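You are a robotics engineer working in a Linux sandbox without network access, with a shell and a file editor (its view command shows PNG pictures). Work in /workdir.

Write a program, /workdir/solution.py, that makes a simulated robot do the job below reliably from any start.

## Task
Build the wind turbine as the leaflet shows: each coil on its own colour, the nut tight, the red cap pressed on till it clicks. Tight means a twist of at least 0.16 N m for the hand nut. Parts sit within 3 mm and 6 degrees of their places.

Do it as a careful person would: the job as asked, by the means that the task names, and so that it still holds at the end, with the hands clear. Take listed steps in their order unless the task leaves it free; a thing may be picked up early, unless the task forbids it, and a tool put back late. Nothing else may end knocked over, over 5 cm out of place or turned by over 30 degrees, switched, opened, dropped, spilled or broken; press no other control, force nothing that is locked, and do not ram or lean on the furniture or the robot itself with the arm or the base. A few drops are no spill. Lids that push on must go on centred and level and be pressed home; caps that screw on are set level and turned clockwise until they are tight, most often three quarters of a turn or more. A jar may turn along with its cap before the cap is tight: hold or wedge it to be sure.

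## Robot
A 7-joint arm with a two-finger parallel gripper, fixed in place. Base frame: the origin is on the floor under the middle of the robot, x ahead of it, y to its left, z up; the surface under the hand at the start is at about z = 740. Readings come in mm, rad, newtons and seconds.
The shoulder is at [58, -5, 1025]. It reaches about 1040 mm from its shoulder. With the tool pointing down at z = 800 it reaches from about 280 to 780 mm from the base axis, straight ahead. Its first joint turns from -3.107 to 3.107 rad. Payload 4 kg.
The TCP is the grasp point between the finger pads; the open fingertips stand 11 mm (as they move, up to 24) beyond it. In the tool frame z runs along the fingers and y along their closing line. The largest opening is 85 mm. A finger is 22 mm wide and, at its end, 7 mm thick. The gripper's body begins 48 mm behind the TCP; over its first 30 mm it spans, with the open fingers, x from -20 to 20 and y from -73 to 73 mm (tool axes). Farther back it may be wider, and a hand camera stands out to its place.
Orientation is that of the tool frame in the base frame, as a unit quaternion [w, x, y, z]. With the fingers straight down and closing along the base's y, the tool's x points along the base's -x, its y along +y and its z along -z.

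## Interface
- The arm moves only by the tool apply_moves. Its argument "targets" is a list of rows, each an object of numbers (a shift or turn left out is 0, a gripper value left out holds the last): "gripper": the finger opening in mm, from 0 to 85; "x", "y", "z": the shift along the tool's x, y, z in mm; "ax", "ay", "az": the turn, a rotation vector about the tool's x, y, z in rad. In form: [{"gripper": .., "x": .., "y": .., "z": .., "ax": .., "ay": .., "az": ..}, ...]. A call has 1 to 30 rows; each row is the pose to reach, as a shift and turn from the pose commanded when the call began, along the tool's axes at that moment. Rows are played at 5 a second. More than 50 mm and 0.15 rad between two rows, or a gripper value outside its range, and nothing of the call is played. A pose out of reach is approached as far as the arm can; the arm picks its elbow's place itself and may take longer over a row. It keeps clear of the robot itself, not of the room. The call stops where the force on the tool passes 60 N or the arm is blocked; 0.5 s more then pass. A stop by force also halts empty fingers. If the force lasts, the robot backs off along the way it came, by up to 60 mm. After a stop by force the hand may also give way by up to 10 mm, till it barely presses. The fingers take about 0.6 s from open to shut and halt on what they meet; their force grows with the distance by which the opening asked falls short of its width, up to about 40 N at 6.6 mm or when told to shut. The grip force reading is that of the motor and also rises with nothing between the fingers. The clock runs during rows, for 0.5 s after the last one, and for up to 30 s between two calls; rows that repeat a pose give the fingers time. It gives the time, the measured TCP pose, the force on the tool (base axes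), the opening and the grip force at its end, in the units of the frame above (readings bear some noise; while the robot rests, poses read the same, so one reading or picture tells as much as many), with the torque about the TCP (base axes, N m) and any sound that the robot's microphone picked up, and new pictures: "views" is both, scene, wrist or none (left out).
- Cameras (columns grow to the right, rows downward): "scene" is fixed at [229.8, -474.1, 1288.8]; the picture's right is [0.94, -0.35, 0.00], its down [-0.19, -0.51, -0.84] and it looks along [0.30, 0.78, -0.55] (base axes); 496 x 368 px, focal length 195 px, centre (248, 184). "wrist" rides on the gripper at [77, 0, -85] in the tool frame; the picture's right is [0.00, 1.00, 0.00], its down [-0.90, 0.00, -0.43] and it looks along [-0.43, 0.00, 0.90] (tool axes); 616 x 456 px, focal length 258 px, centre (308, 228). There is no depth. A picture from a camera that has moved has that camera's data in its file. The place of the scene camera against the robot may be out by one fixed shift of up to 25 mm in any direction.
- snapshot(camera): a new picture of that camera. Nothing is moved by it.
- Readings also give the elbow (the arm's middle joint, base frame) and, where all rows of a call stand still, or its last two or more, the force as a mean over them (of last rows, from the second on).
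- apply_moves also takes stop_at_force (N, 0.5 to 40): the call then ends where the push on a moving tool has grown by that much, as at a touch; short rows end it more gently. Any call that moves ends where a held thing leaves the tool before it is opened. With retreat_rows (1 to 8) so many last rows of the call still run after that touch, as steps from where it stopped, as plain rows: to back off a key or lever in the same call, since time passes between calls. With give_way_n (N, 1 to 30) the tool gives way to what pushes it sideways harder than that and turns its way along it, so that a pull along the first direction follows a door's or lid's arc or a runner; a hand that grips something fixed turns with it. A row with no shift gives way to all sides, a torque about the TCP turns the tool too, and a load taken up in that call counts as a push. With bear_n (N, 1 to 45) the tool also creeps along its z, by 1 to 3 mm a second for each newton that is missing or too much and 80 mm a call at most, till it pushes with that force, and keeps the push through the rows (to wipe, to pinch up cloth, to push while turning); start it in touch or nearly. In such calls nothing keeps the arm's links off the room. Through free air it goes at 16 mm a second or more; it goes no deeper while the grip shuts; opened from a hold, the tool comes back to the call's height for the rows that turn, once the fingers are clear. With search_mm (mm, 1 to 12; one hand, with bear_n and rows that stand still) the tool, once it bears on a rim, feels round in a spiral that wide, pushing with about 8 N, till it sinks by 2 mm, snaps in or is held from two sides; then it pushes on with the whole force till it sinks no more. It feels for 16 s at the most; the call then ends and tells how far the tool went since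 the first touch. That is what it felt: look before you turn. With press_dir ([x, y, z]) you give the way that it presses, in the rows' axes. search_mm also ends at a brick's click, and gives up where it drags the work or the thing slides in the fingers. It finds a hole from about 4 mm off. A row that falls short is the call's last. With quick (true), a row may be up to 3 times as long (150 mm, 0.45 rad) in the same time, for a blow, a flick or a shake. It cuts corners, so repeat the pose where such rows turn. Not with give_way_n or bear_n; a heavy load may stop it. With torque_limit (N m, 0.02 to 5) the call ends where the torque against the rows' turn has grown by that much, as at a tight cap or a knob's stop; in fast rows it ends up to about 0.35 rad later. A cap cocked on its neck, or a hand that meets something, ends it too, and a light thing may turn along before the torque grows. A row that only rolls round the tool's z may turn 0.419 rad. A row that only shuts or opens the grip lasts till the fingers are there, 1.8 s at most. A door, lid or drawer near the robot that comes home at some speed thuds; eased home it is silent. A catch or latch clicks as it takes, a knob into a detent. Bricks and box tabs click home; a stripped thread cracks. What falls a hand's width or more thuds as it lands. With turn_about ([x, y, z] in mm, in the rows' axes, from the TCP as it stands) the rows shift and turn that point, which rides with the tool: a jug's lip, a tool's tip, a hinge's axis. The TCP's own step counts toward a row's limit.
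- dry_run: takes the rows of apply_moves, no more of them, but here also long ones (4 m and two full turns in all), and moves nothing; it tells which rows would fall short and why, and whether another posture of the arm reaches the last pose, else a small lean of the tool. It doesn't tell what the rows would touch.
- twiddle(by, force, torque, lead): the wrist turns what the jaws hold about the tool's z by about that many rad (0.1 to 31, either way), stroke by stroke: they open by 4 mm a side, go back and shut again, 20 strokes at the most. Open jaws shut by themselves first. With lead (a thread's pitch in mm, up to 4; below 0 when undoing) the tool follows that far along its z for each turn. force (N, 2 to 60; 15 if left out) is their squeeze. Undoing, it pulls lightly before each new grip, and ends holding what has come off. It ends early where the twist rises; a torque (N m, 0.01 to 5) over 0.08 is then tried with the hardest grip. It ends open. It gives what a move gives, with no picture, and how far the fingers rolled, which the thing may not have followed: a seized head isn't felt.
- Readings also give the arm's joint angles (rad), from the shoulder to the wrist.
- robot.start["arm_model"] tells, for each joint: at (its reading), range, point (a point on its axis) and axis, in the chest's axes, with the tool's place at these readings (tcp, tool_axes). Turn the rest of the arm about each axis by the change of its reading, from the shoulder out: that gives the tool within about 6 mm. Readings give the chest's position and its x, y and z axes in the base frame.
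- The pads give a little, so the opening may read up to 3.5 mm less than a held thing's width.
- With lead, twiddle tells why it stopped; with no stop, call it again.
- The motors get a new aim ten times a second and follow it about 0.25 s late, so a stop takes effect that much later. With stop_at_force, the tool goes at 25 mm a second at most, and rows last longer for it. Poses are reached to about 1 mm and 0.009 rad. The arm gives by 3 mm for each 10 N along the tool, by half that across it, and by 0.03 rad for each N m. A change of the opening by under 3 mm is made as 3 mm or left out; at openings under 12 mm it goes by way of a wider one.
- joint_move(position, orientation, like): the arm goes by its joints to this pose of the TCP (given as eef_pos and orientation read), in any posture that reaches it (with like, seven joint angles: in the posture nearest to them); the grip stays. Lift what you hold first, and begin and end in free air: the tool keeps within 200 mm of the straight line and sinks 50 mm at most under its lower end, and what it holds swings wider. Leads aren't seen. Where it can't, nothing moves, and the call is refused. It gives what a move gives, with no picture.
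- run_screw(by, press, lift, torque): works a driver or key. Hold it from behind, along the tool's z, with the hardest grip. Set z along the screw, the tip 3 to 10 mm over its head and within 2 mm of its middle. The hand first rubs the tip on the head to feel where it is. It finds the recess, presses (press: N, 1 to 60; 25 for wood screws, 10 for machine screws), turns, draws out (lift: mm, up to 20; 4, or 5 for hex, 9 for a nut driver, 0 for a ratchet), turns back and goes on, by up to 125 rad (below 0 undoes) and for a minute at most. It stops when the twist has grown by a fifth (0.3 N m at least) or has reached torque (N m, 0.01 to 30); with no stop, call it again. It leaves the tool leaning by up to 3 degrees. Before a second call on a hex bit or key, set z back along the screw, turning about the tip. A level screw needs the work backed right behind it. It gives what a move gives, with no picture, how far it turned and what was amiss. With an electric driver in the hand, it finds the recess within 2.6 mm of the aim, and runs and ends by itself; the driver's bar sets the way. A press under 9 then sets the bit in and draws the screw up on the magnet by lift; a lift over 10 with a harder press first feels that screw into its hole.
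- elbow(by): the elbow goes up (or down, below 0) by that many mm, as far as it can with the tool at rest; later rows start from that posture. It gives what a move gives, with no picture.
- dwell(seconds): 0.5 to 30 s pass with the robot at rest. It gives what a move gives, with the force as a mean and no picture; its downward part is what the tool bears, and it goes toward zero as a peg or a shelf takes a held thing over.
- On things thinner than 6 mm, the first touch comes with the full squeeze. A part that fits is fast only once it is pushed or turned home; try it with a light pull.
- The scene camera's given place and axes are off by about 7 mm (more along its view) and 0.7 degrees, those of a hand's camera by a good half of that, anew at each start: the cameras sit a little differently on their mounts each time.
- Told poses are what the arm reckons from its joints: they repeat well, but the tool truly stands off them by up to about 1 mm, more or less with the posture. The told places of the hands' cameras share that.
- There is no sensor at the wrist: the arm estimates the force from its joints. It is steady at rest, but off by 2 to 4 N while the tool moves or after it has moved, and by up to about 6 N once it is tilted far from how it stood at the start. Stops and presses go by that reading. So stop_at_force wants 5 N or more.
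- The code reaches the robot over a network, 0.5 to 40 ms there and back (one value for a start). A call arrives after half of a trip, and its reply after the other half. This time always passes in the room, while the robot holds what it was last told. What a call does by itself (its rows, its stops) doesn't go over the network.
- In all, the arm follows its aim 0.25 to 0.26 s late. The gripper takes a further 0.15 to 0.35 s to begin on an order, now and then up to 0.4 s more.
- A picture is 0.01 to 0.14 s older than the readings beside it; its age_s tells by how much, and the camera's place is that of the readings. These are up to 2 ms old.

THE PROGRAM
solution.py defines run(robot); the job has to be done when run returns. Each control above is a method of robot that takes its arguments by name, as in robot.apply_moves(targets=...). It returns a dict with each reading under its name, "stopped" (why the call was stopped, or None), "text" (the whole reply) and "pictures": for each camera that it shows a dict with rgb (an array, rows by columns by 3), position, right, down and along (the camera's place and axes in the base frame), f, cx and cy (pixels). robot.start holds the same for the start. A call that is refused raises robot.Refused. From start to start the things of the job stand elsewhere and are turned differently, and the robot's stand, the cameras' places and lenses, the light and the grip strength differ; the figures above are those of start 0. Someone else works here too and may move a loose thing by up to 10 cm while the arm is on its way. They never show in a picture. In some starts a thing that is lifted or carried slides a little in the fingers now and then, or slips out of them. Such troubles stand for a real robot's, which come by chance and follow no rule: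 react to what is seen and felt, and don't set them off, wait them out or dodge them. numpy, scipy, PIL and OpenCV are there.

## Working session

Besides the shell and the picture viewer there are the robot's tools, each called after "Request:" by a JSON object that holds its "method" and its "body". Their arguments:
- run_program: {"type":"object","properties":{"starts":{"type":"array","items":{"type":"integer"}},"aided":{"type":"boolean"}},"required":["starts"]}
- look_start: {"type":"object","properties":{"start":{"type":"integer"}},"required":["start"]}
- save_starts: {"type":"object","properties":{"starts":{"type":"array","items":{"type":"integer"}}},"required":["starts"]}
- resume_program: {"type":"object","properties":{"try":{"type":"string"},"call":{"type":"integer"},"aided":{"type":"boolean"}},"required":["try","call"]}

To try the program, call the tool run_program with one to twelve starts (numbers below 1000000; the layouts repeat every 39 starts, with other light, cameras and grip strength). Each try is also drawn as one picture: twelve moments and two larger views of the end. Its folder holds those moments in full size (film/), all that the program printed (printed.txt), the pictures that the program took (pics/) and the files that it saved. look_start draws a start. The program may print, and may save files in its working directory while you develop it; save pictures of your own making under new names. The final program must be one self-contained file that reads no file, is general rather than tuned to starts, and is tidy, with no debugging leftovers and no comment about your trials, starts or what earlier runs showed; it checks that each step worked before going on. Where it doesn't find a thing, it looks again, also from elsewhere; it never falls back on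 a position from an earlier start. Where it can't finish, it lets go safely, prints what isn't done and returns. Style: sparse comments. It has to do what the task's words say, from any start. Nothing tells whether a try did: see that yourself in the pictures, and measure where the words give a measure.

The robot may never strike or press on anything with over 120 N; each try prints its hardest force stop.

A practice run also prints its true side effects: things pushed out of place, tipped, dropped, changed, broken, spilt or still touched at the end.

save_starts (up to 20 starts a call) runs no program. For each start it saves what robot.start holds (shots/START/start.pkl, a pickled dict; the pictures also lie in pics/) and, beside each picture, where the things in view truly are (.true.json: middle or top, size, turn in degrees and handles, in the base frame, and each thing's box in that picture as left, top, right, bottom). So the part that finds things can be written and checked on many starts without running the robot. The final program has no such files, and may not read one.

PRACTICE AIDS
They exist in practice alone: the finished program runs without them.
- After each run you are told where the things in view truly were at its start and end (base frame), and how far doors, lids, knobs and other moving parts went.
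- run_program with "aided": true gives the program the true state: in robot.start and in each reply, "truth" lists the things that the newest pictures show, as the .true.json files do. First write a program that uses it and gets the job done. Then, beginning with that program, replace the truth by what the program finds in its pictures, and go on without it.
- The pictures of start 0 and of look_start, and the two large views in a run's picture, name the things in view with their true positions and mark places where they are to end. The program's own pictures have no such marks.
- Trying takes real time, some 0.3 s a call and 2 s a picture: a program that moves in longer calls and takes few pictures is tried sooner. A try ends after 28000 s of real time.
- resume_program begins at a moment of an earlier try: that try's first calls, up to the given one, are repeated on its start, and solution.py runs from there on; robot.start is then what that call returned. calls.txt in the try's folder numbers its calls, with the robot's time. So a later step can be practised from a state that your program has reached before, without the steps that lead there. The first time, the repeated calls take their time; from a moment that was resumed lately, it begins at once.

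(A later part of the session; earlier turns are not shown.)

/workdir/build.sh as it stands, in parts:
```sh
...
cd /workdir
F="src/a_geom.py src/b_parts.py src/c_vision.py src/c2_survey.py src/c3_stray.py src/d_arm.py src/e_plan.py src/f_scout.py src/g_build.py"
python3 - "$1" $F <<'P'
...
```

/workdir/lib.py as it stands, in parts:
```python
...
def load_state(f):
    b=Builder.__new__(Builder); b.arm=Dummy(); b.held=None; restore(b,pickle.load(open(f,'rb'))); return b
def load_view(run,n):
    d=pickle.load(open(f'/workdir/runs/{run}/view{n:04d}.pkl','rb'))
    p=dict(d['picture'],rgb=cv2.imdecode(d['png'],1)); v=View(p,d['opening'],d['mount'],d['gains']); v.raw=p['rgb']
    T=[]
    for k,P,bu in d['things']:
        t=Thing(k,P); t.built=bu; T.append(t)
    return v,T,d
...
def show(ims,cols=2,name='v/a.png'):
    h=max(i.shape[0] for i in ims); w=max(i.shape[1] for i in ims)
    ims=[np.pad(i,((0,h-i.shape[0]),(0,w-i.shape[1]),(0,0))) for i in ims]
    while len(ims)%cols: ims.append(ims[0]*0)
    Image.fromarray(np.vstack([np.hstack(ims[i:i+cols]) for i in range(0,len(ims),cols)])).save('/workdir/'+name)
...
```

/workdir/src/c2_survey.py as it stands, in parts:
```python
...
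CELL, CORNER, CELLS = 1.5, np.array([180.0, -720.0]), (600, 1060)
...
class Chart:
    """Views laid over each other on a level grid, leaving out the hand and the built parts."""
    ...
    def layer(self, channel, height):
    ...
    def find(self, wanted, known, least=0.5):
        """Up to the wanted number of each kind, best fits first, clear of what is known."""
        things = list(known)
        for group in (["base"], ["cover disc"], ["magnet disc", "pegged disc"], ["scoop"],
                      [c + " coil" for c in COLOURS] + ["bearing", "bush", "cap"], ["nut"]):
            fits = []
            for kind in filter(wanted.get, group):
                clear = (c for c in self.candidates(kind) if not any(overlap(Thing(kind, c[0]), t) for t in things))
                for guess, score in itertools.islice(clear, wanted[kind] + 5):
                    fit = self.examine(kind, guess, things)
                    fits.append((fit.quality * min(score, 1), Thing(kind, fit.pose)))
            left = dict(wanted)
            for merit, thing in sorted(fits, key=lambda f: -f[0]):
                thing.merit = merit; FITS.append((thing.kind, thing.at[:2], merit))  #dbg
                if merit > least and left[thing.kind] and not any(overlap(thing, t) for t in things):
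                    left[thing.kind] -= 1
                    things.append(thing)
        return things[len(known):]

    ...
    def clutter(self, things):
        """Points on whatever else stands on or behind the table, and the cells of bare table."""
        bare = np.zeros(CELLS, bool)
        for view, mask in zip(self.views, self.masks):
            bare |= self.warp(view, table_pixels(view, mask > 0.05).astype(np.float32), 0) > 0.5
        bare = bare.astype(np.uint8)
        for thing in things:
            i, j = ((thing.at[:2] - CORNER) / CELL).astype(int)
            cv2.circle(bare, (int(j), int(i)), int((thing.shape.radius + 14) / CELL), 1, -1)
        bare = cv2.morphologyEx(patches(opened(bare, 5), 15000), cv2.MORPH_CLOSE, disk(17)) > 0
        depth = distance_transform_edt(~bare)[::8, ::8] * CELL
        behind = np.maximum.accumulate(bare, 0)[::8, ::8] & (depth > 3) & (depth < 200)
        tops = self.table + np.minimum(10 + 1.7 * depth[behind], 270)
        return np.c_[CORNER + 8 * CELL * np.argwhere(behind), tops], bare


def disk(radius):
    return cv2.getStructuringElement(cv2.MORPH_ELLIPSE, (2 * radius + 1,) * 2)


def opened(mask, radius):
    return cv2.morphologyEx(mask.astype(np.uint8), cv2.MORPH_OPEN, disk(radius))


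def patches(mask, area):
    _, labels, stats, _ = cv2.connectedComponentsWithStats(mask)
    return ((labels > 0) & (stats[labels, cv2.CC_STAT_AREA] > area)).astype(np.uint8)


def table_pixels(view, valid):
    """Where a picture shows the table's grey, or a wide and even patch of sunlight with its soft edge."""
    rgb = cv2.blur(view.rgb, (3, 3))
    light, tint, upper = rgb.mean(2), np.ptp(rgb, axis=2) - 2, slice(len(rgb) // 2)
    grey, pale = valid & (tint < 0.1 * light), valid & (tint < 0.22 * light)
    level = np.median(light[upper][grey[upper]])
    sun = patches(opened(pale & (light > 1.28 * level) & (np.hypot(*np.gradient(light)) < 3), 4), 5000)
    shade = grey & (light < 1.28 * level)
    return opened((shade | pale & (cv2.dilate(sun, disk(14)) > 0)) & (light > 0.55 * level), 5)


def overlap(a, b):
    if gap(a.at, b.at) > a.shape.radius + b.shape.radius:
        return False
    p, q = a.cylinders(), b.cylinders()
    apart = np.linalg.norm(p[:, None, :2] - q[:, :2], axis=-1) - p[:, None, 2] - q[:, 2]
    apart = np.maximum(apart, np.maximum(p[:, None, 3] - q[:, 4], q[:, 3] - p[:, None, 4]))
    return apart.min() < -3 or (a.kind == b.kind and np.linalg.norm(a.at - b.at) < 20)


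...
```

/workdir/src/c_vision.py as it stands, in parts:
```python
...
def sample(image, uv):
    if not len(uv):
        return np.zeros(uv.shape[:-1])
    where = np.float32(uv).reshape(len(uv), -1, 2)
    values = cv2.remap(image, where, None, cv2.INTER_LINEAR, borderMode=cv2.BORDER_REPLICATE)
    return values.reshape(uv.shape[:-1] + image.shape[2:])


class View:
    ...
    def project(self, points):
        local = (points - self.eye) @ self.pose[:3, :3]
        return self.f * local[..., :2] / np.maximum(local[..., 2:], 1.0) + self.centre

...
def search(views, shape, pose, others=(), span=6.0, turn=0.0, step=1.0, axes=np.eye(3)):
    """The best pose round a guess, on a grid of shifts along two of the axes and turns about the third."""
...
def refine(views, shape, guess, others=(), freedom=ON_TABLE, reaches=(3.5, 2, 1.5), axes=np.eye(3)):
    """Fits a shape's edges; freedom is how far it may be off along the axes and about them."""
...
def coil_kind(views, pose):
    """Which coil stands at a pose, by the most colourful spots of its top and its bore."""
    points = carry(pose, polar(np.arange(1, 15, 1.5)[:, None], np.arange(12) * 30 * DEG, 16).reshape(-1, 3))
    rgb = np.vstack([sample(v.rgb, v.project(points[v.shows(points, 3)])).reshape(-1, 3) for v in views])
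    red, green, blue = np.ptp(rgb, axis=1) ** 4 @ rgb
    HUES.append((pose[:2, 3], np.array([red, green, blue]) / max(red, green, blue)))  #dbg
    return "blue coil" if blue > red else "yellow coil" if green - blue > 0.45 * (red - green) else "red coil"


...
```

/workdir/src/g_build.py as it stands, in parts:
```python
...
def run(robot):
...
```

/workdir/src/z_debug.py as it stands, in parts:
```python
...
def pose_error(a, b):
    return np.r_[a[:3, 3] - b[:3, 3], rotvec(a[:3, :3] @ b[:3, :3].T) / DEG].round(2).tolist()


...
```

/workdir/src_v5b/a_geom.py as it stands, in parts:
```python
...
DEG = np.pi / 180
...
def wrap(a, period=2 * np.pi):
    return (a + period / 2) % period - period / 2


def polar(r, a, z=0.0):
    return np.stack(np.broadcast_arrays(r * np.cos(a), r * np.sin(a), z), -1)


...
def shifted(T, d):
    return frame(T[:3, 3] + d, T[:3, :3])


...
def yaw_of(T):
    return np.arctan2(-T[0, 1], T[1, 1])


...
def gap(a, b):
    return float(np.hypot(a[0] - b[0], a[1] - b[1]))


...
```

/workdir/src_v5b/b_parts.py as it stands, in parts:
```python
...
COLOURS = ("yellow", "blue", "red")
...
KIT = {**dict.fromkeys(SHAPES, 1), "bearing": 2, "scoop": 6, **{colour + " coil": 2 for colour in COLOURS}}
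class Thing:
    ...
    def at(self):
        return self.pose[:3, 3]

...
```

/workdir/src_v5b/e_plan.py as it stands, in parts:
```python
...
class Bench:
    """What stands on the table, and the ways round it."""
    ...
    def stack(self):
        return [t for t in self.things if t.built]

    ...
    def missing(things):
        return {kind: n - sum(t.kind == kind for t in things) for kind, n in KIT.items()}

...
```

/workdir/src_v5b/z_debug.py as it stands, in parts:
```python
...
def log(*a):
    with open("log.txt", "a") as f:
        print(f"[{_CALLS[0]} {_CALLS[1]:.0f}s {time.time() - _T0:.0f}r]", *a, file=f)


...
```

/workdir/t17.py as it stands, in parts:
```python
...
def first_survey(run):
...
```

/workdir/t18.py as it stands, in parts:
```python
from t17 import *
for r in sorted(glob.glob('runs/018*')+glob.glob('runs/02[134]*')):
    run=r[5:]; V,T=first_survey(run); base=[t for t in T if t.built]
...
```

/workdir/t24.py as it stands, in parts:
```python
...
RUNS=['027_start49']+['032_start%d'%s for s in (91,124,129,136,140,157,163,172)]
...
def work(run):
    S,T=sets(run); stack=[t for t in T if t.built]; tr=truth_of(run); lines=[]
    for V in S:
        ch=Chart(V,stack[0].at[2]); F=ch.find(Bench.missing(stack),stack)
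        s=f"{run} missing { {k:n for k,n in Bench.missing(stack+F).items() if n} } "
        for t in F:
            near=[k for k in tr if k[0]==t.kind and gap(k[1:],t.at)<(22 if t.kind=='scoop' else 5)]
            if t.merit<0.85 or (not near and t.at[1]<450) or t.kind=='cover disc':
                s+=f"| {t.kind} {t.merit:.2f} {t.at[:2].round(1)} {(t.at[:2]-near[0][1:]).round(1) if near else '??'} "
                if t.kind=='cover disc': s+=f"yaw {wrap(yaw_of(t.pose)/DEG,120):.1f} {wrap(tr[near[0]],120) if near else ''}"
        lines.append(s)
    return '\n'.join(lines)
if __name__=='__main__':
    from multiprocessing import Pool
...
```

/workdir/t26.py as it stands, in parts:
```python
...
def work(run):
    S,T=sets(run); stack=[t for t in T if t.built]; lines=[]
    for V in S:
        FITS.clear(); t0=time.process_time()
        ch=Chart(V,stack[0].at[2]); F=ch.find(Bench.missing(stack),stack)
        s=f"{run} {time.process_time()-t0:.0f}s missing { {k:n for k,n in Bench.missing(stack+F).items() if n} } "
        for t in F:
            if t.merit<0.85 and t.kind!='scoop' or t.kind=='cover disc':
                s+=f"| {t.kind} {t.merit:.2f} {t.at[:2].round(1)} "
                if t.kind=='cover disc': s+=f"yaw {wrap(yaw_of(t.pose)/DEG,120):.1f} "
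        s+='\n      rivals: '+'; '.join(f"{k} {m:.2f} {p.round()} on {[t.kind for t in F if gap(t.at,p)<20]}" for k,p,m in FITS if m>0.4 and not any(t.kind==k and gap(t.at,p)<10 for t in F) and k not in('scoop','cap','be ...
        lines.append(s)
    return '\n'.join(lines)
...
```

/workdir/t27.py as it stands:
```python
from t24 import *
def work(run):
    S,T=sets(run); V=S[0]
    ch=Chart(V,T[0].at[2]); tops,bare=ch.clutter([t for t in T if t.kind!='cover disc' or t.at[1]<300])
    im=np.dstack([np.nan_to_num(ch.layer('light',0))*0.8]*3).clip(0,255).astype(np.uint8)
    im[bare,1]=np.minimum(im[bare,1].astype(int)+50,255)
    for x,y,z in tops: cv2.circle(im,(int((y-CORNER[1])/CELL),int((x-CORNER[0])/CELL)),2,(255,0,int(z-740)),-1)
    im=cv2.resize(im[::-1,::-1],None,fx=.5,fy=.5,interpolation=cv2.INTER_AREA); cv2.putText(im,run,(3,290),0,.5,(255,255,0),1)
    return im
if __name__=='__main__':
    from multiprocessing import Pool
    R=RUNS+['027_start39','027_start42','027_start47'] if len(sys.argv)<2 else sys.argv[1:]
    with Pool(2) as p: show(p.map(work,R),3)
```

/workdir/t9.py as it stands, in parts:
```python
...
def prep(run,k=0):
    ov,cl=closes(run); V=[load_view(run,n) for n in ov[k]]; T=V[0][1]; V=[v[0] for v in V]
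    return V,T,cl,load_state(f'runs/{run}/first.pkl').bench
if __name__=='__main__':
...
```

View /workdir/v/a.png

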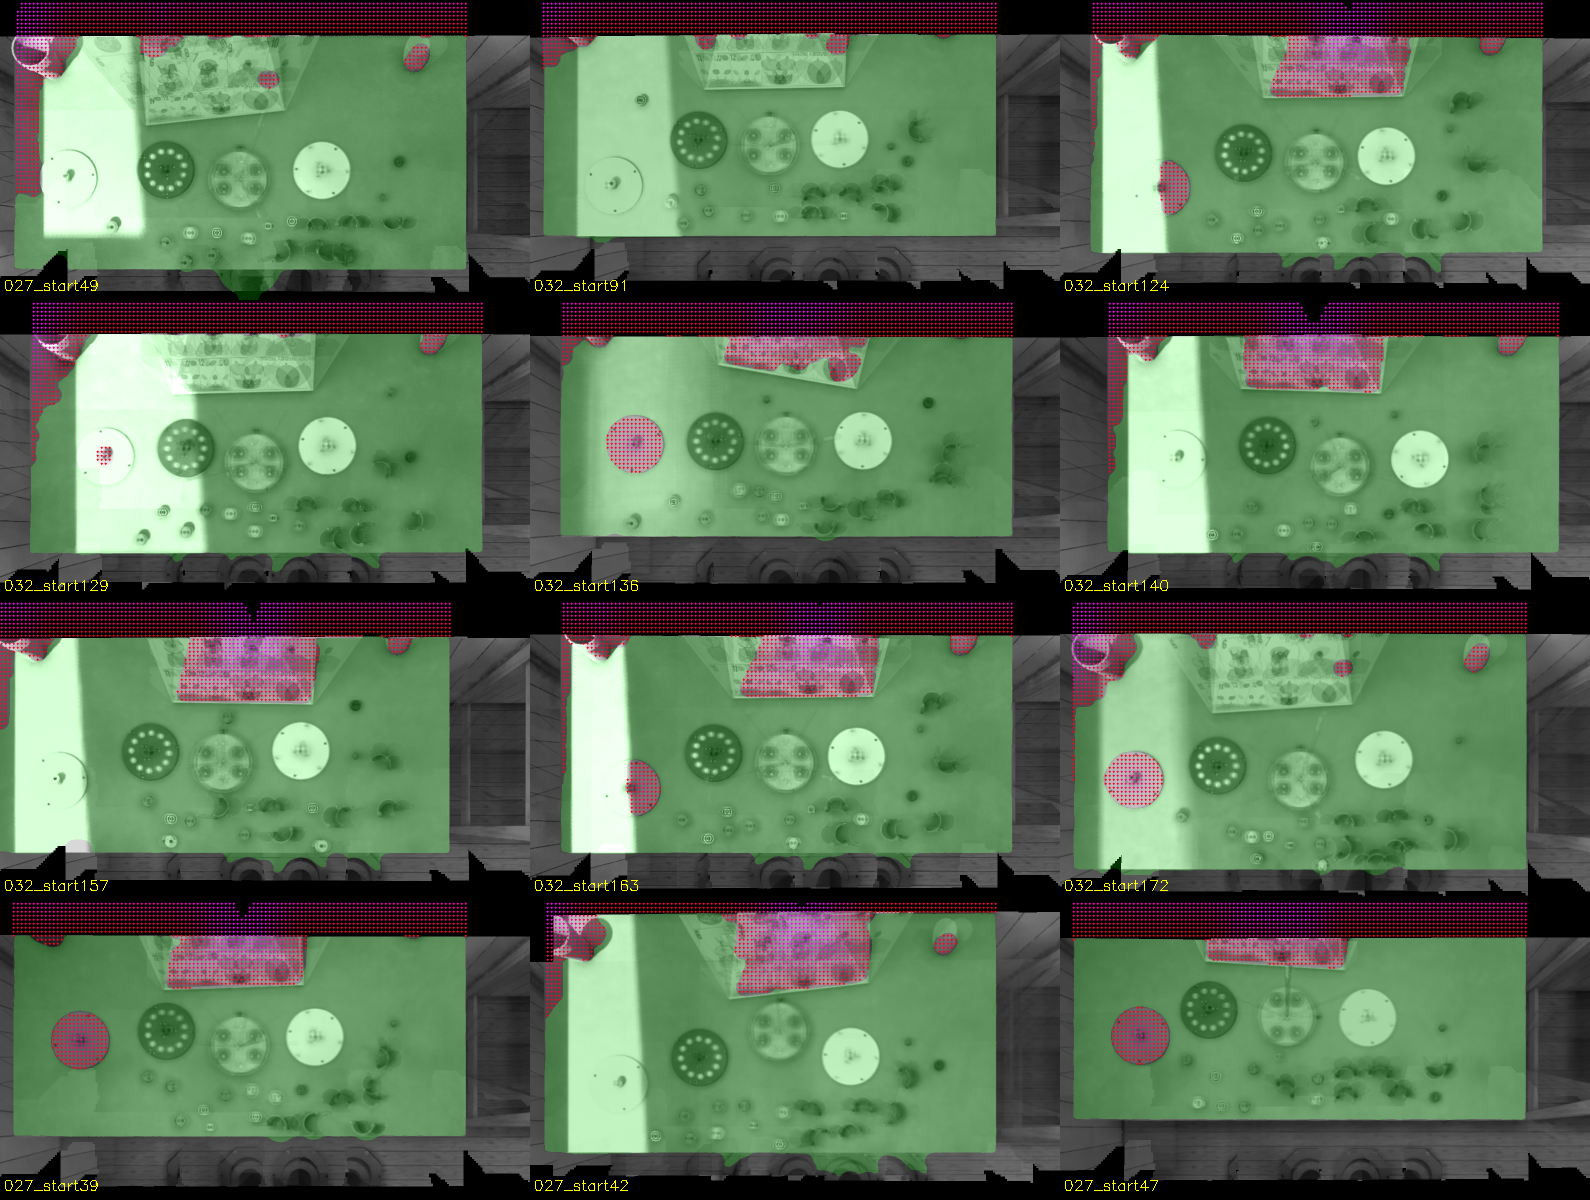

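```bash
cd /workdir && python3 - <<'E'
s=open('src/c2_survey.py').read()
a=s.index('def table_pixels'); b=s.index('def overlap(a, b)')
s=s[:a]+'''def table_pixels(view, valid):
    """Where a picture shows wide, even patches of grey; sunlight tints them a little."""
    rgb = cv2.blur(view.rgb, (4, 4))
    light, upper = rgb.mean(2), slice(len(rgb) // 2)
    tint = (np.ptp(rgb, axis=2) - 2) / (light + 1)
    level = np.percentile(light[upper][tint[upper] < 0.1], 30)
    even = valid & (light > 0.58 * level) & (np.hypot(*np.gradient(light)) < 1 + 0.015 * light)
    return cv2.dilate(patches(opened(even & (tint < np.interp(light / level, (1, 1.5), (0.1, 0.22))), 3), 5000), disk(2))


'''+s[b:]
s=s.replace('''cv2.morphologyEx(patches(opened(bare, 5), 15000), cv2.MORPH_CLOSE, disk(17)) > 0''','''patches(cv2.morphologyEx(opened(bare, 5), cv2.MORPH_CLOSE, disk(17)), 30000) > 0''')
open('src/c2_survey.py','w').write(s)
E
OMP_NUM_THREADS=1 python3 t27.py
```

```text
(no output)
```

View /workdir/v/a.png

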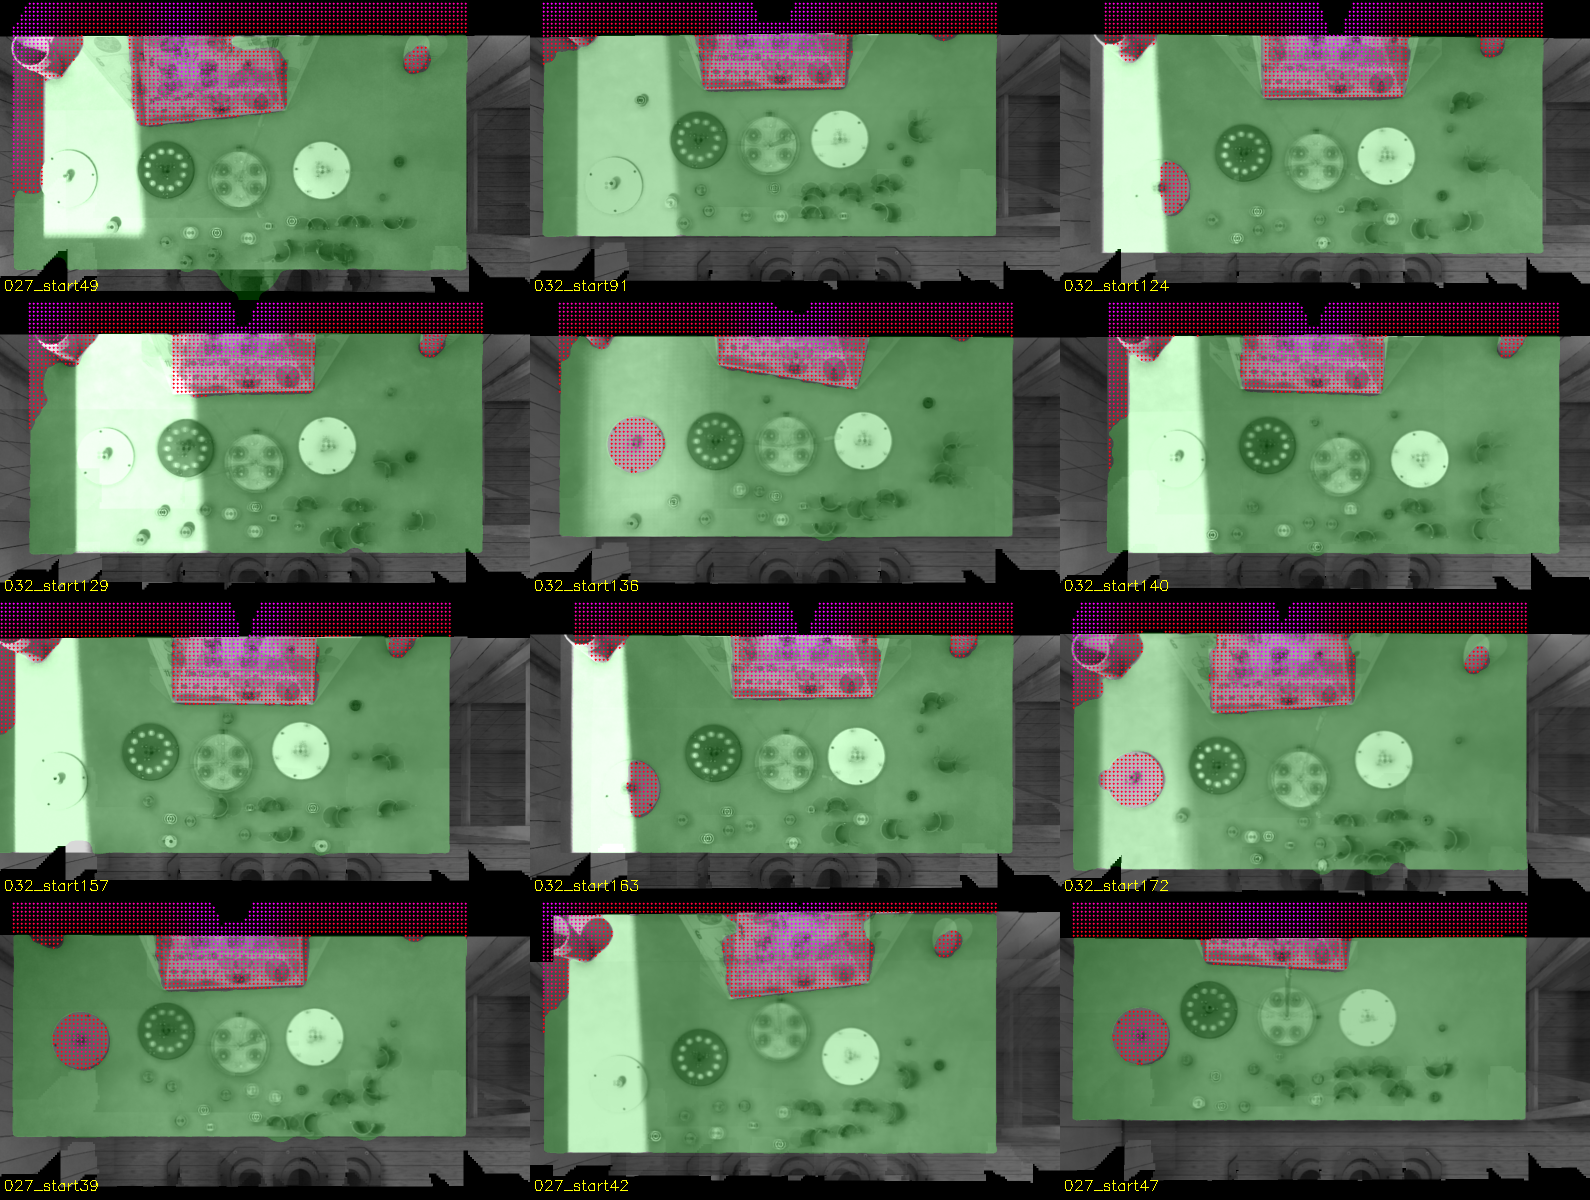

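```bash
cd /workdir && sed -i 's/, 3), 5000), disk(2))/, 3), 5000), disk(4))/' src/c2_survey.py && cat > t28.py <<'E'
from t24 import *
def work(run):
    try: V,T=first_survey(run); b=load_state(f'runs/{run}/first.pkl')
    except Exception as e: return run+' '+repr(e)[:40],None
    ch=Chart(V,T[0].at[2]); tops,bare=ch.clutter(T); old=b.bench.bare
    lost=opened(old&~bare,3)>0; won=opened(bare&~old,3)>0
    x=T[0].at; j=int((x[1]-CORNER[1])/CELL); i=int((x[0]-CORNER[0])/CELL)
    edge=[CORNER[0]+CELL*(i+np.argmin(m[i:,j])) for m in (old,bare)]
    im=np.dstack([np.nan_to_num(ch.layer('light',0))*0.8]*3).clip(0,255).astype(np.uint8)
    im[lost]=(255,0,0); im[won]=(0,0,255)
    im=cv2.resize(im[::-1,::-1],None,fx=.25,fy=.25,interpolation=cv2.INTER_AREA); cv2.putText(im,run,(3,146),0,.4,(255,255,0),1)
    return f'{run[:3]}_{run[9:]} {edge[1]-edge[0]:.0f}',im
if __name__=='__main__':
    from multiprocessing import Pool
    R=[r[5:] for r in sorted(glob.glob('runs/018*')+glob.glob('runs/02[1347]*'))]
    with Pool(2) as p: O=p.map(work,R)
    print('; '.join(o[0] for o in O)); show([o[1] for o in O if o[1] is not None],6)
E
OMP_NUM_THREADS=1 python3 t28.py
```

```text
018_1 -3; 018_13 -6; 018_15 -4; 018_16 0; 018_17 -9; 018_2 -3; 018_4 -4; 021_0 -9; 021_10 -6; 021_14 -6; 021_3 -3; 021_5 -4; 021_6 -6; 021_8 -4; 021_9 2; 023_11 -4; 023_12 -4; 023_18 -3; 023_19 -4; 023_43 -4; 023_5 -4; 023_7 0; 023_9 0; 024_20 -4; 024_21 -3; 024_22 -3; 024_23 -6; 024_24 -2; 024_25 -3; 024_26 2; 024_27 -6; 027_39 -6; 027_40 -3; 027_41 -3; 027_42 -12; 027_45 -8; 027_47 -6; 027_49 -238; 027_61 -4
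```

View /workdir/v/a.png

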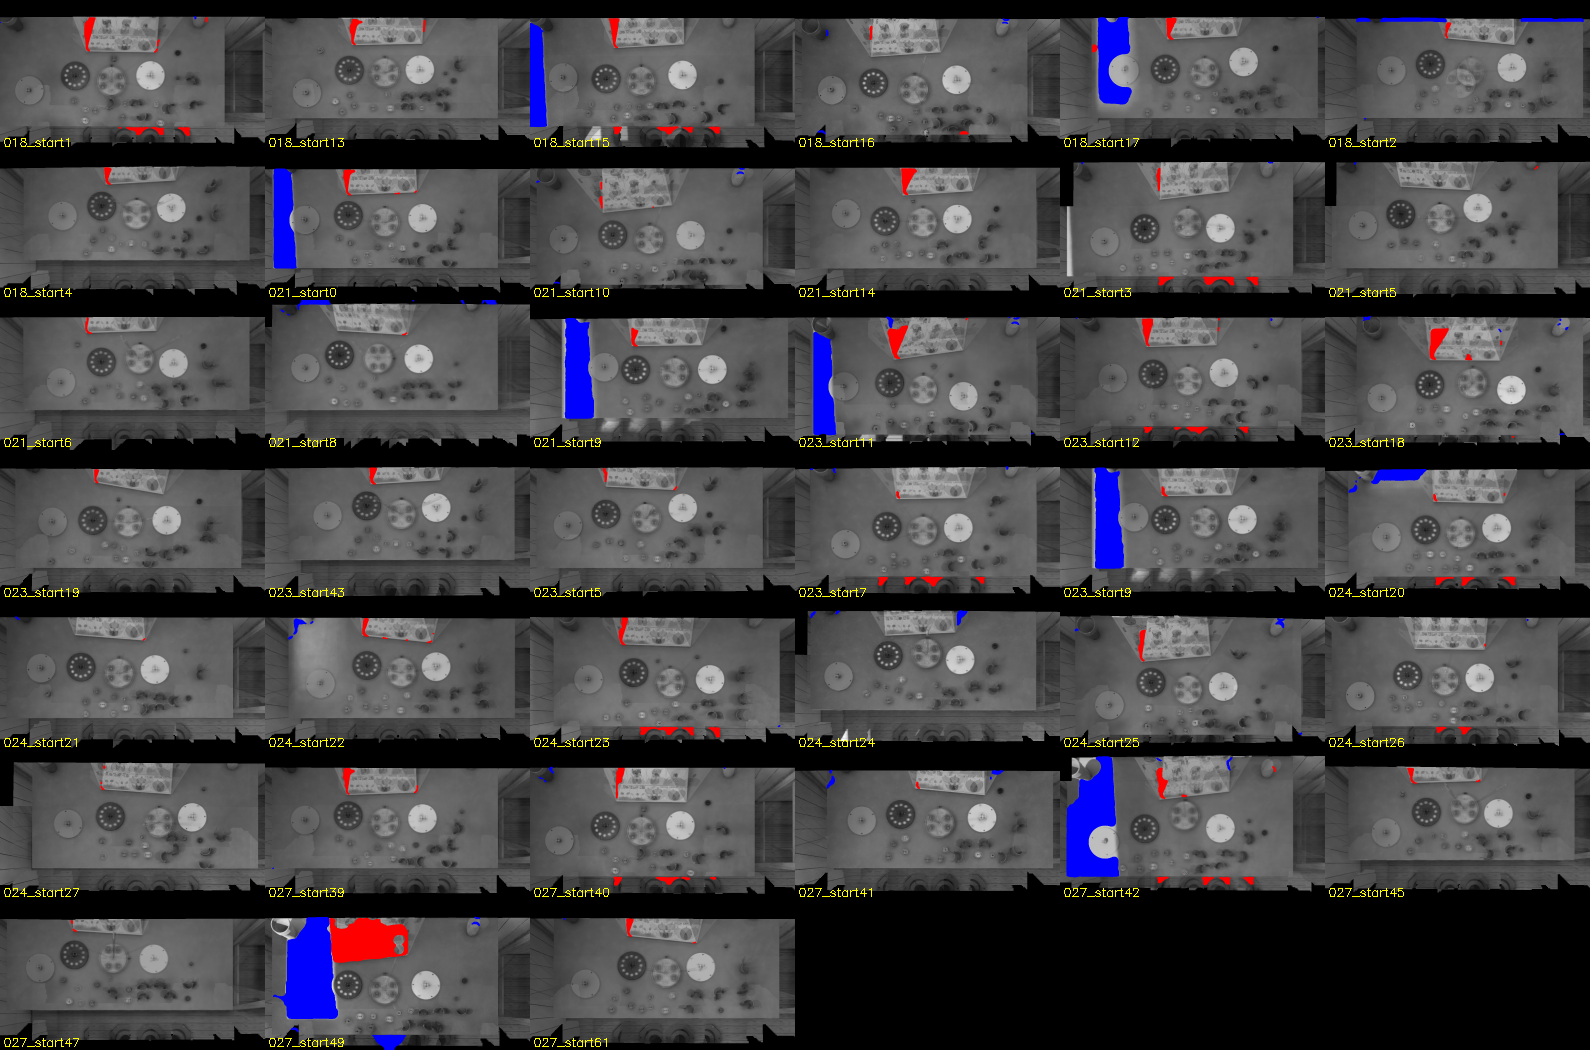

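```bash
cd /workdir && sed -i 's/, 3), 5000), disk(4))/, 3), 5000), disk(6))/' src/c2_survey.py && cat > t29.py <<'E'
from t24 import *
def work(run):
    V,T=first_survey(run); stack=[t for t in T if t.built]; FITS.clear(); HUES.clear()
    ch=Chart(V,stack[0].at[2]); F=ch.find(Bench.missing(stack),stack)
    s=f"{run} missing { {k:n for k,n in Bench.missing(stack+F).items() if n} } "
    s+=' '.join(f"{t.kind}:{t.merit:.2f}" for t in F if t.merit<0.8)
    s+=' new '+str([(t.kind,t.at.round().tolist()) for t in F if not any(u.kind==t.kind and gap(u.at,t.at)<1.0 and abs(wrap(yaw_of(u.pose)-yaw_of(t.pose),u.shape.period or 1e-6))<1*DEG for u in T)])
    s+=' rivals: '+'; '.join(f"{k} {m:.2f} {p.round()} on {[t.kind for t in F if gap(t.at,p)<20]}" for k,p,m in FITS if m>0.45 and not any(t.kind==k and gap(t.at,p)<10 for t in F) and k not in('scoop','cap','bearing','nut','bush'))
    H={c:[] for c in COLOURS}
    for t in F:
        if t.kind.endswith('coil'):
            for p,(r,g,b) in HUES:
                if gap(p,t.at)<2: H[t.kind.split()[0]].append((b-r) if t.kind=='blue coil' else (g-b)/(r-g))
    return s+f" hue y>{min(H['yellow']):.2f} r<{max(H['red']):.2f} b>{min(H['blue']):.2f}"
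if __name__=='__main__':
    from multiprocessing import Pool
    R=[r[5:] for r in sorted(glob.glob('runs/018*')+glob.glob('runs/02[1347]*')+glob.glob('runs/032*'))]
    with Pool(2) as p:
        for s in p.imap(work,R): print(s.replace('missing {} ','').replace('new [] ','').replace('rivals:  ',''),flush=True)
E
time OMP_NUM_THREADS=1 python3 t29.py
```

```text
018_start1  hue y>3.23 r<0.06 b>0.53
018_start13  hue y>4.28 r<0.08 b>0.53
018_start15  hue y>3.51 r<0.06 b>0.52
018_start16  new [('nut', [419.0, -229.0, 741.0])] hue y>2.97 r<0.09 b>0.53
018_start17  hue y>5.17 r<0.09 b>0.52
018_start2  hue y>3.92 r<0.07 b>0.50
018_start4  rivals: cover disc 0.51 [ 731. -158.] on ['pegged disc'] hue y>3.79 r<0.07 b>0.53
021_start0 scoop:0.80 hue y>3.84 r<0.07 b>0.54
021_start10 scoop:0.80 hue y>12.23 r<0.05 b>0.54
021_start14  hue y>3.66 r<0.09 b>0.53
021_start3  hue y>5.17 r<0.05 b>0.56
021_start5  hue y>4.01 r<0.07 b>0.51
021_start6  hue y>5.67 r<0.09 b>0.49
021_start8  hue y>3.88 r<0.09 b>0.52
021_start9  rivals: cover disc 0.56 [ 661. -224.] on ['pegged disc'] hue y>2.68 r<0.10 b>0.54
023_start11  hue y>-15.57 r<0.09 b>0.54
023_start12  hue y>4.49 r<0.06 b>0.55
023_start18 bush:0.78 hue y>2.75 r<0.07 b>0.55
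023_start19  hue y>4.53 r<0.07 b>0.54
023_start43  hue y>3.25 r<0.08 b>0.55
023_start5  hue y>3.58 r<0.07 b>0.54
023_start7  hue y>3.32 r<0.09 b>0.50
023_start9  rivals: cover disc 0.57 [ 661. -225.] on ['pegged disc'] hue y>2.66 r<0.10 b>0.53
024_start20  rivals: cover disc 0.46 [ 610. -160.] on ['pegged disc'] hue y>2.77 r<0.08 b>0.55
024_start21  hue y>6.30 r<0.07 b>0.53
024_start22 nut:0.72 new [('pegged disc', [678.0, -157.0, 740.0])] hue y>5.08 r<0.06 b>0.51
024_start23  hue y>3.44 r<0.07 b>0.53
024_start24  rivals: cover disc 0.54 [ 719. -122.] on ['pegged disc'] hue y>2.93 r<0.08 b>0.56
024_start25  hue y>4.64 r<0.06 b>0.56
024_start26  rivals: cover disc 0.59 [611. -59.] on ['pegged disc'] hue y>2.68 r<0.07 b>0.53
024_start27  hue y>4.81 r<0.08 b>0.53
027_start39 scoop:0.79 hue y>3.72 r<0.07 b>0.54
027_start40  hue y>3.48 r<0.07 b>0.57
027_start41  rivals: cover disc 0.47 [ 671. -252.] on ['pegged disc'] hue y>2.67 r<0.07 b>0.56
027_start42  hue y>3.51 r<0.06 b>0.50
027_start45  hue y>5.97 r<0.08 b>0.52
027_start47  hue y>-31.92 r<0.08 b>0.52
027_start49 scoop:0.60 new [('cover disc', [543.0, 662.0, 740.0]), ('scoop', [318.0, -158.0, 740.0]), ('red coil', [398.0, 530.0, 740.0])] hue y>3.07 r<0.10 b>0.55
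027_start61 scoop:0.77 nut:0.75 hue y>42.57 r<0.07 b>0.54
032_start124  hue y>2.85 r<0.09 b>0.54
032_start129  hue y>2.85 r<0.08 b>0.49
032_start136  hue y>3.40 r<0.08 b>0.55
032_start140  new [('cover disc', [601.0, 516.0, 740.0])] hue y>2.85 r<0.08 b>0.52
032_start157  hue y>3.06 r<0.08 b>0.56
032_start163  hue y>2.82 r<0.09 b>0.54
032_start172 nut:0.73 new [('cover disc', [540.0, 643.0, 740.0])] hue y>2.78 r<0.10 b>0.52
032_start91  new [('cover disc', [522.0, 616.0, 740.0])] hue y>1.66 r<0.08 b>0.54
real	4m40.535s
user	9m3.116s
sys	0m3.829s
```

```bash
cd /workdir && cat > t30.py <<'E'
from t24 import *
for run in RUNS[1:]:
    L=open(f'runs/{run}/log.txt').read(); P=re.findall(r'\[(\d+) .*PICKVIEW ([a-z ]+) \[(.*)\]',L); C=re.findall(r'\[(\d+) .*CLOSEVIEW ([a-z ]+) \[(.*)\]',L)
    for a,b in zip(P[::2],P[1::2]):
        at=np.array(a[2].split(),float)
        v1,T,_=load_view(run,int(a[0])); v2,_,_=load_view(run,int(b[0])); part=[t for t in T if gap(t.at,at)<1][0]
        if max(sample(v.glare,v.project(part.at+polar(part.shape.radius*1.3,np.arange(12)/2))).mean() for v in (v1,v2))<0.2: continue
        others=[t for t in T if t is not part]; out=f'{run[9:]} {part.kind}'
        cv_=[load_view(run,int(c[0]))[0] for c in C if c[2]==a[2]]
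        ref=part.pose
        if cv_:
            if part.kind=='cover disc': ref=search(cv_,part.shape,ref,others,2,60*DEG)
            f=refine(cv_,part.shape,ref,others); ref=f.pose; out+=f' close {f.quality:.2f}'
        for views,span in (([v1],6),([v1,v2],1),([v2],0)):
            g=search(views,part.shape,shifted(ref,[2,-2,0]) if span==6 else ref,others,span,4*DEG*bool(part.shape.period))
            f=refine(views,part.shape,g,others,reaches=(2,1.5)); e=pose_error(f.pose,ref)
            out+=f' | {f.quality:.2f} n{f.count} {e[0]} {e[1]} {e[5]}'
        print(out)
E
OMP_NUM_THREADS=1 python3 t30.py
```

```text
91 magnet disc | 0.98 n214 0.24 0.12 -0.02 | 0.97 n439 0.21 0.26 -0.05 | 0.95 n225 0.17 0.41 -0.07
91 bearing close 0.97 | 0.96 n56 0.25 0.24 0.0 | 0.96 n112 0.23 0.38 0.0 | 0.91 n56 0.28 0.6 0.0
91 cover disc close 0.95 | 0.93 n135 0.18 0.03 -0.0 | 0.90 n288 -0.11 0.04 -0.04 | 0.90 n154 -0.18 0.03 -0.06
91 yellow coil close 0.96 | 0.99 n55 0.15 0.1 0.0 | 0.95 n110 0.19 0.18 0.0 | 0.88 n55 0.21 0.27 0.0
124 cover disc close 0.91 | 0.97 n141 -0.06 0.18 0.01 | 0.97 n299 -0.05 0.25 0.03 | 0.96 n158 -0.03 0.32 0.06
129 cover disc close 0.99 | 0.99 n143 -0.08 -0.14 -0.0 | 0.96 n299 -0.18 -0.1 -0.02 | 0.92 n156 -0.23 -0.07 -0.04
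129 magnet disc | 0.92 n213 0.15 0.45 -0.0 | 0.89 n437 0.07 0.46 0.01 | 0.88 n225 -0.01 0.46 0.04
129 blue coil close 0.98 | 0.98 n55 0.09 -0.18 0.0 | 0.99 n110 0.28 -0.17 0.0 | 1.00 n55 0.37 -0.16 0.0
129 bearing | 0.59 n56 -0.31 1.22 0.0 | 0.66 n112 -0.29 1.24 0.0 | 0.73 n56 -0.19 1.09 0.0
136 cover disc close 0.89 | 1.00 n138 0.24 0.38 -0.1 | 0.95 n293 0.25 0.14 -0.11 | 0.90 n155 0.22 0.01 -0.08
136 magnet disc | 0.97 n212 0.25 0.25 -0.01 | 0.93 n434 0.07 0.4 0.01 | 0.94 n221 -0.08 0.53 -0.01
136 bearing close 0.97 | 0.93 n56 -0.43 0.28 0.0 | 0.82 n112 -0.6 0.41 0.0 | 0.77 n56 -0.78 0.51 0.0
140 bearing close 0.99 | 0.89 n56 0.1 0.37 0.0 | 0.90 n112 0.1 0.46 0.0 | 0.93 n56 0.09 0.54 0.0
157 cover disc close 0.09 | 0.62 n132 1.47 -1.93 -1.78 | 0.31 n284 1.46 -1.85 -3.82 | 0.03 n150 -0.37 0.46 -1.58
163 cover disc close 0.97 | 0.99 n142 0.19 -0.14 0.03 | 0.97 n300 0.15 -0.19 0.03 | 0.96 n158 0.11 -0.26 0.02
163 bearing | 0.93 n56 -0.32 -0.62 0.0 | 0.93 n112 -0.34 -0.62 0.0 | 0.93 n56 -0.37 -0.6 0.0
172 cover disc close 0.93 | 0.94 n146 -0.24 -0.06 0.02 | 0.92 n304 -0.17 -0.01 0.04 | 0.89 n158 0.05 0.03 0.07
```

```bash
cd /workdir && python3 - <<'E'
def sub(f,a,b):
    s=open(f).read(); assert s.count(a)==1,(f,a,s.count(a)); open(f,'w').write(s.replace(a,b))
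sub('src/c2_survey.py','''(["base"], ["cover disc"], ["magnet disc", "pegged disc"], ["scoop"],''','''(["base"], ["cover disc", "magnet disc", "pegged disc"], ["scoop"],''')
E
cat > t31.py <<'E'
from t24 import *
def work(run):
    V,T=first_survey(run); stack=[t for t in T if t.built]; FITS.clear()
    ch=Chart(V,stack[0].at[2]); F=ch.find({k:1 for k in KIT if k.endswith('disc')},stack)
    return run+' '+' '.join(f"{t.kind[:3]}:{t.merit:.2f}" for t in F)+' rivals: '+'; '.join(f"{k} {m:.2f} on {[t.kind for t in F if gap(t.at,p)<20]}" for k,p,m in FITS if m>0.3 and not any(t.kind==k and gap(t.at,p)<10 for t in F))
if __name__=='__main__':
    from multiprocessing import Pool
    with Pool(2) as p:
        for s in p.imap(work,RUNS+['027_start42','024_start26','021_start9','018_start17','027_start39']): print(s,flush=True)
E
OMP_NUM_THREADS=1 python3 t31.py; head -30 t7.py; head -20 t11.py
```

```text
027_start49 peg:1.00 mag:1.00 cov:0.95 rivals: pegged disc 0.53 on ['cover disc']
032_start91 peg:1.00 mag:0.99 cov:0.96 rivals: pegged disc 0.55 on ['cover disc']
032_start124 peg:1.00 mag:0.98 cov:0.87 rivals: 
032_start129 peg:1.00 cov:1.00 mag:0.96 rivals: pegged disc 0.67 on ['cover disc']; cover disc 0.39 on ['pegged disc']
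032_start136 mag:0.99 peg:0.99 cov:0.89 rivals: pegged disc 0.83 on ['cover disc']
032_start140 peg:0.99 mag:0.99 cov:0.86 rivals: 
032_start157 peg:1.00 mag:1.00 cov:0.82 rivals: 
032_start163 peg:1.00 mag:0.99 cov:0.94 rivals: pegged disc 0.49 on ['cover disc']; cover disc 0.39 on ['pegged disc']
032_start172 peg:1.00 mag:0.99 cov:0.97 rivals: pegged disc 0.64 on ['cover disc']; cover disc 0.39 on ['pegged disc']
027_start42 peg:1.00 mag:0.93 cov:0.82 rivals: 
024_start26 mag:1.00 peg:0.99 cov:0.98 rivals: pegged disc 0.75 on ['cover disc']; cover disc 0.59 on ['pegged disc']
021_start9 peg:0.99 mag:0.99 cov:0.98 rivals: cover disc 0.56 on ['pegged disc']; pegged disc 0.52 on ['cover disc']
018_start17 mag:0.99 peg:0.99 cov:0.85 rivals: pegged disc 0.47 on ['cover disc']
027_start39 peg:1.00 mag:0.98 cov:0.97 rivals: pegged disc 0.97 on ['cover disc']
from lib import *
import re
for r in sorted(glob.glob('runs/018*'))[int(sys.argv[1])::2]:
    run=r.split('/')[1]
    for line in open(r+'/log.txt'):
        m=re.match(r'\[(\d+) .*   hold (.*)',line)
        if not m: continue
        v,T,d=load_view(run,int(m[1]))
        if not d['held']: continue
        b=Builder.__new__(Builder); b.arm=Dummy(); b.arm.opening=0; b.holding=lambda:True
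        b.held=T[d['held'][0]]; b.in_hand=d['held'][1]; b.held.pose=v.tool@b.in_hand
        out=[]
        import lib; lib.log=lambda *a: out.append(a)
        b.check_hold(v)
        if 'SLID' in line or out[0][-1] or out[0][2]<0.6: print(run,m[1],b.held.kind,'|',m[2],'|',*out[0][1:],flush=True)
from lib import *
import re
for r in sorted(glob.glob('runs/01[789]*'))[int(sys.argv[1])::2]:
    run=r.split('/')[1]
    c=[int(re.match(r'\[(\d+)',l)[1]) for l in open(r+'/log.txt') if 'calibrated' in l]
    ns=sorted(int(f[-8:-4]) for f in glob.glob(r+'/view*.pkl'))
    ns=[n for n in ns if n<=(c[1] if len(c)>1 else c[0])]
    V=[]
    for n in ns:
        v,_,d=load_view(run,n); v.tint(1/d['gains']); v.remount(np.zeros(6)); V.append(v)
    ov,cl=V[:8],V[8:]
    g=white_balance(ov,740)
    for v in V: v.tint(g)
    ch=Chart(ov,740); base=ch.find({'base':1},[],0.2)[0]
    near=ch.best_views(base.at,5)
    try:
        m,base.pose,q=calibrate(near,base.pose,np.zeros(6),0)
    except Exception as e: print(run,'EXC',e); continue
    for v in V: v.remount(m)
    qs=[round(refine([v],base.shape,search([v],base.shape,base.pose,(),14,step=2)).quality,2) for v in cl]
```

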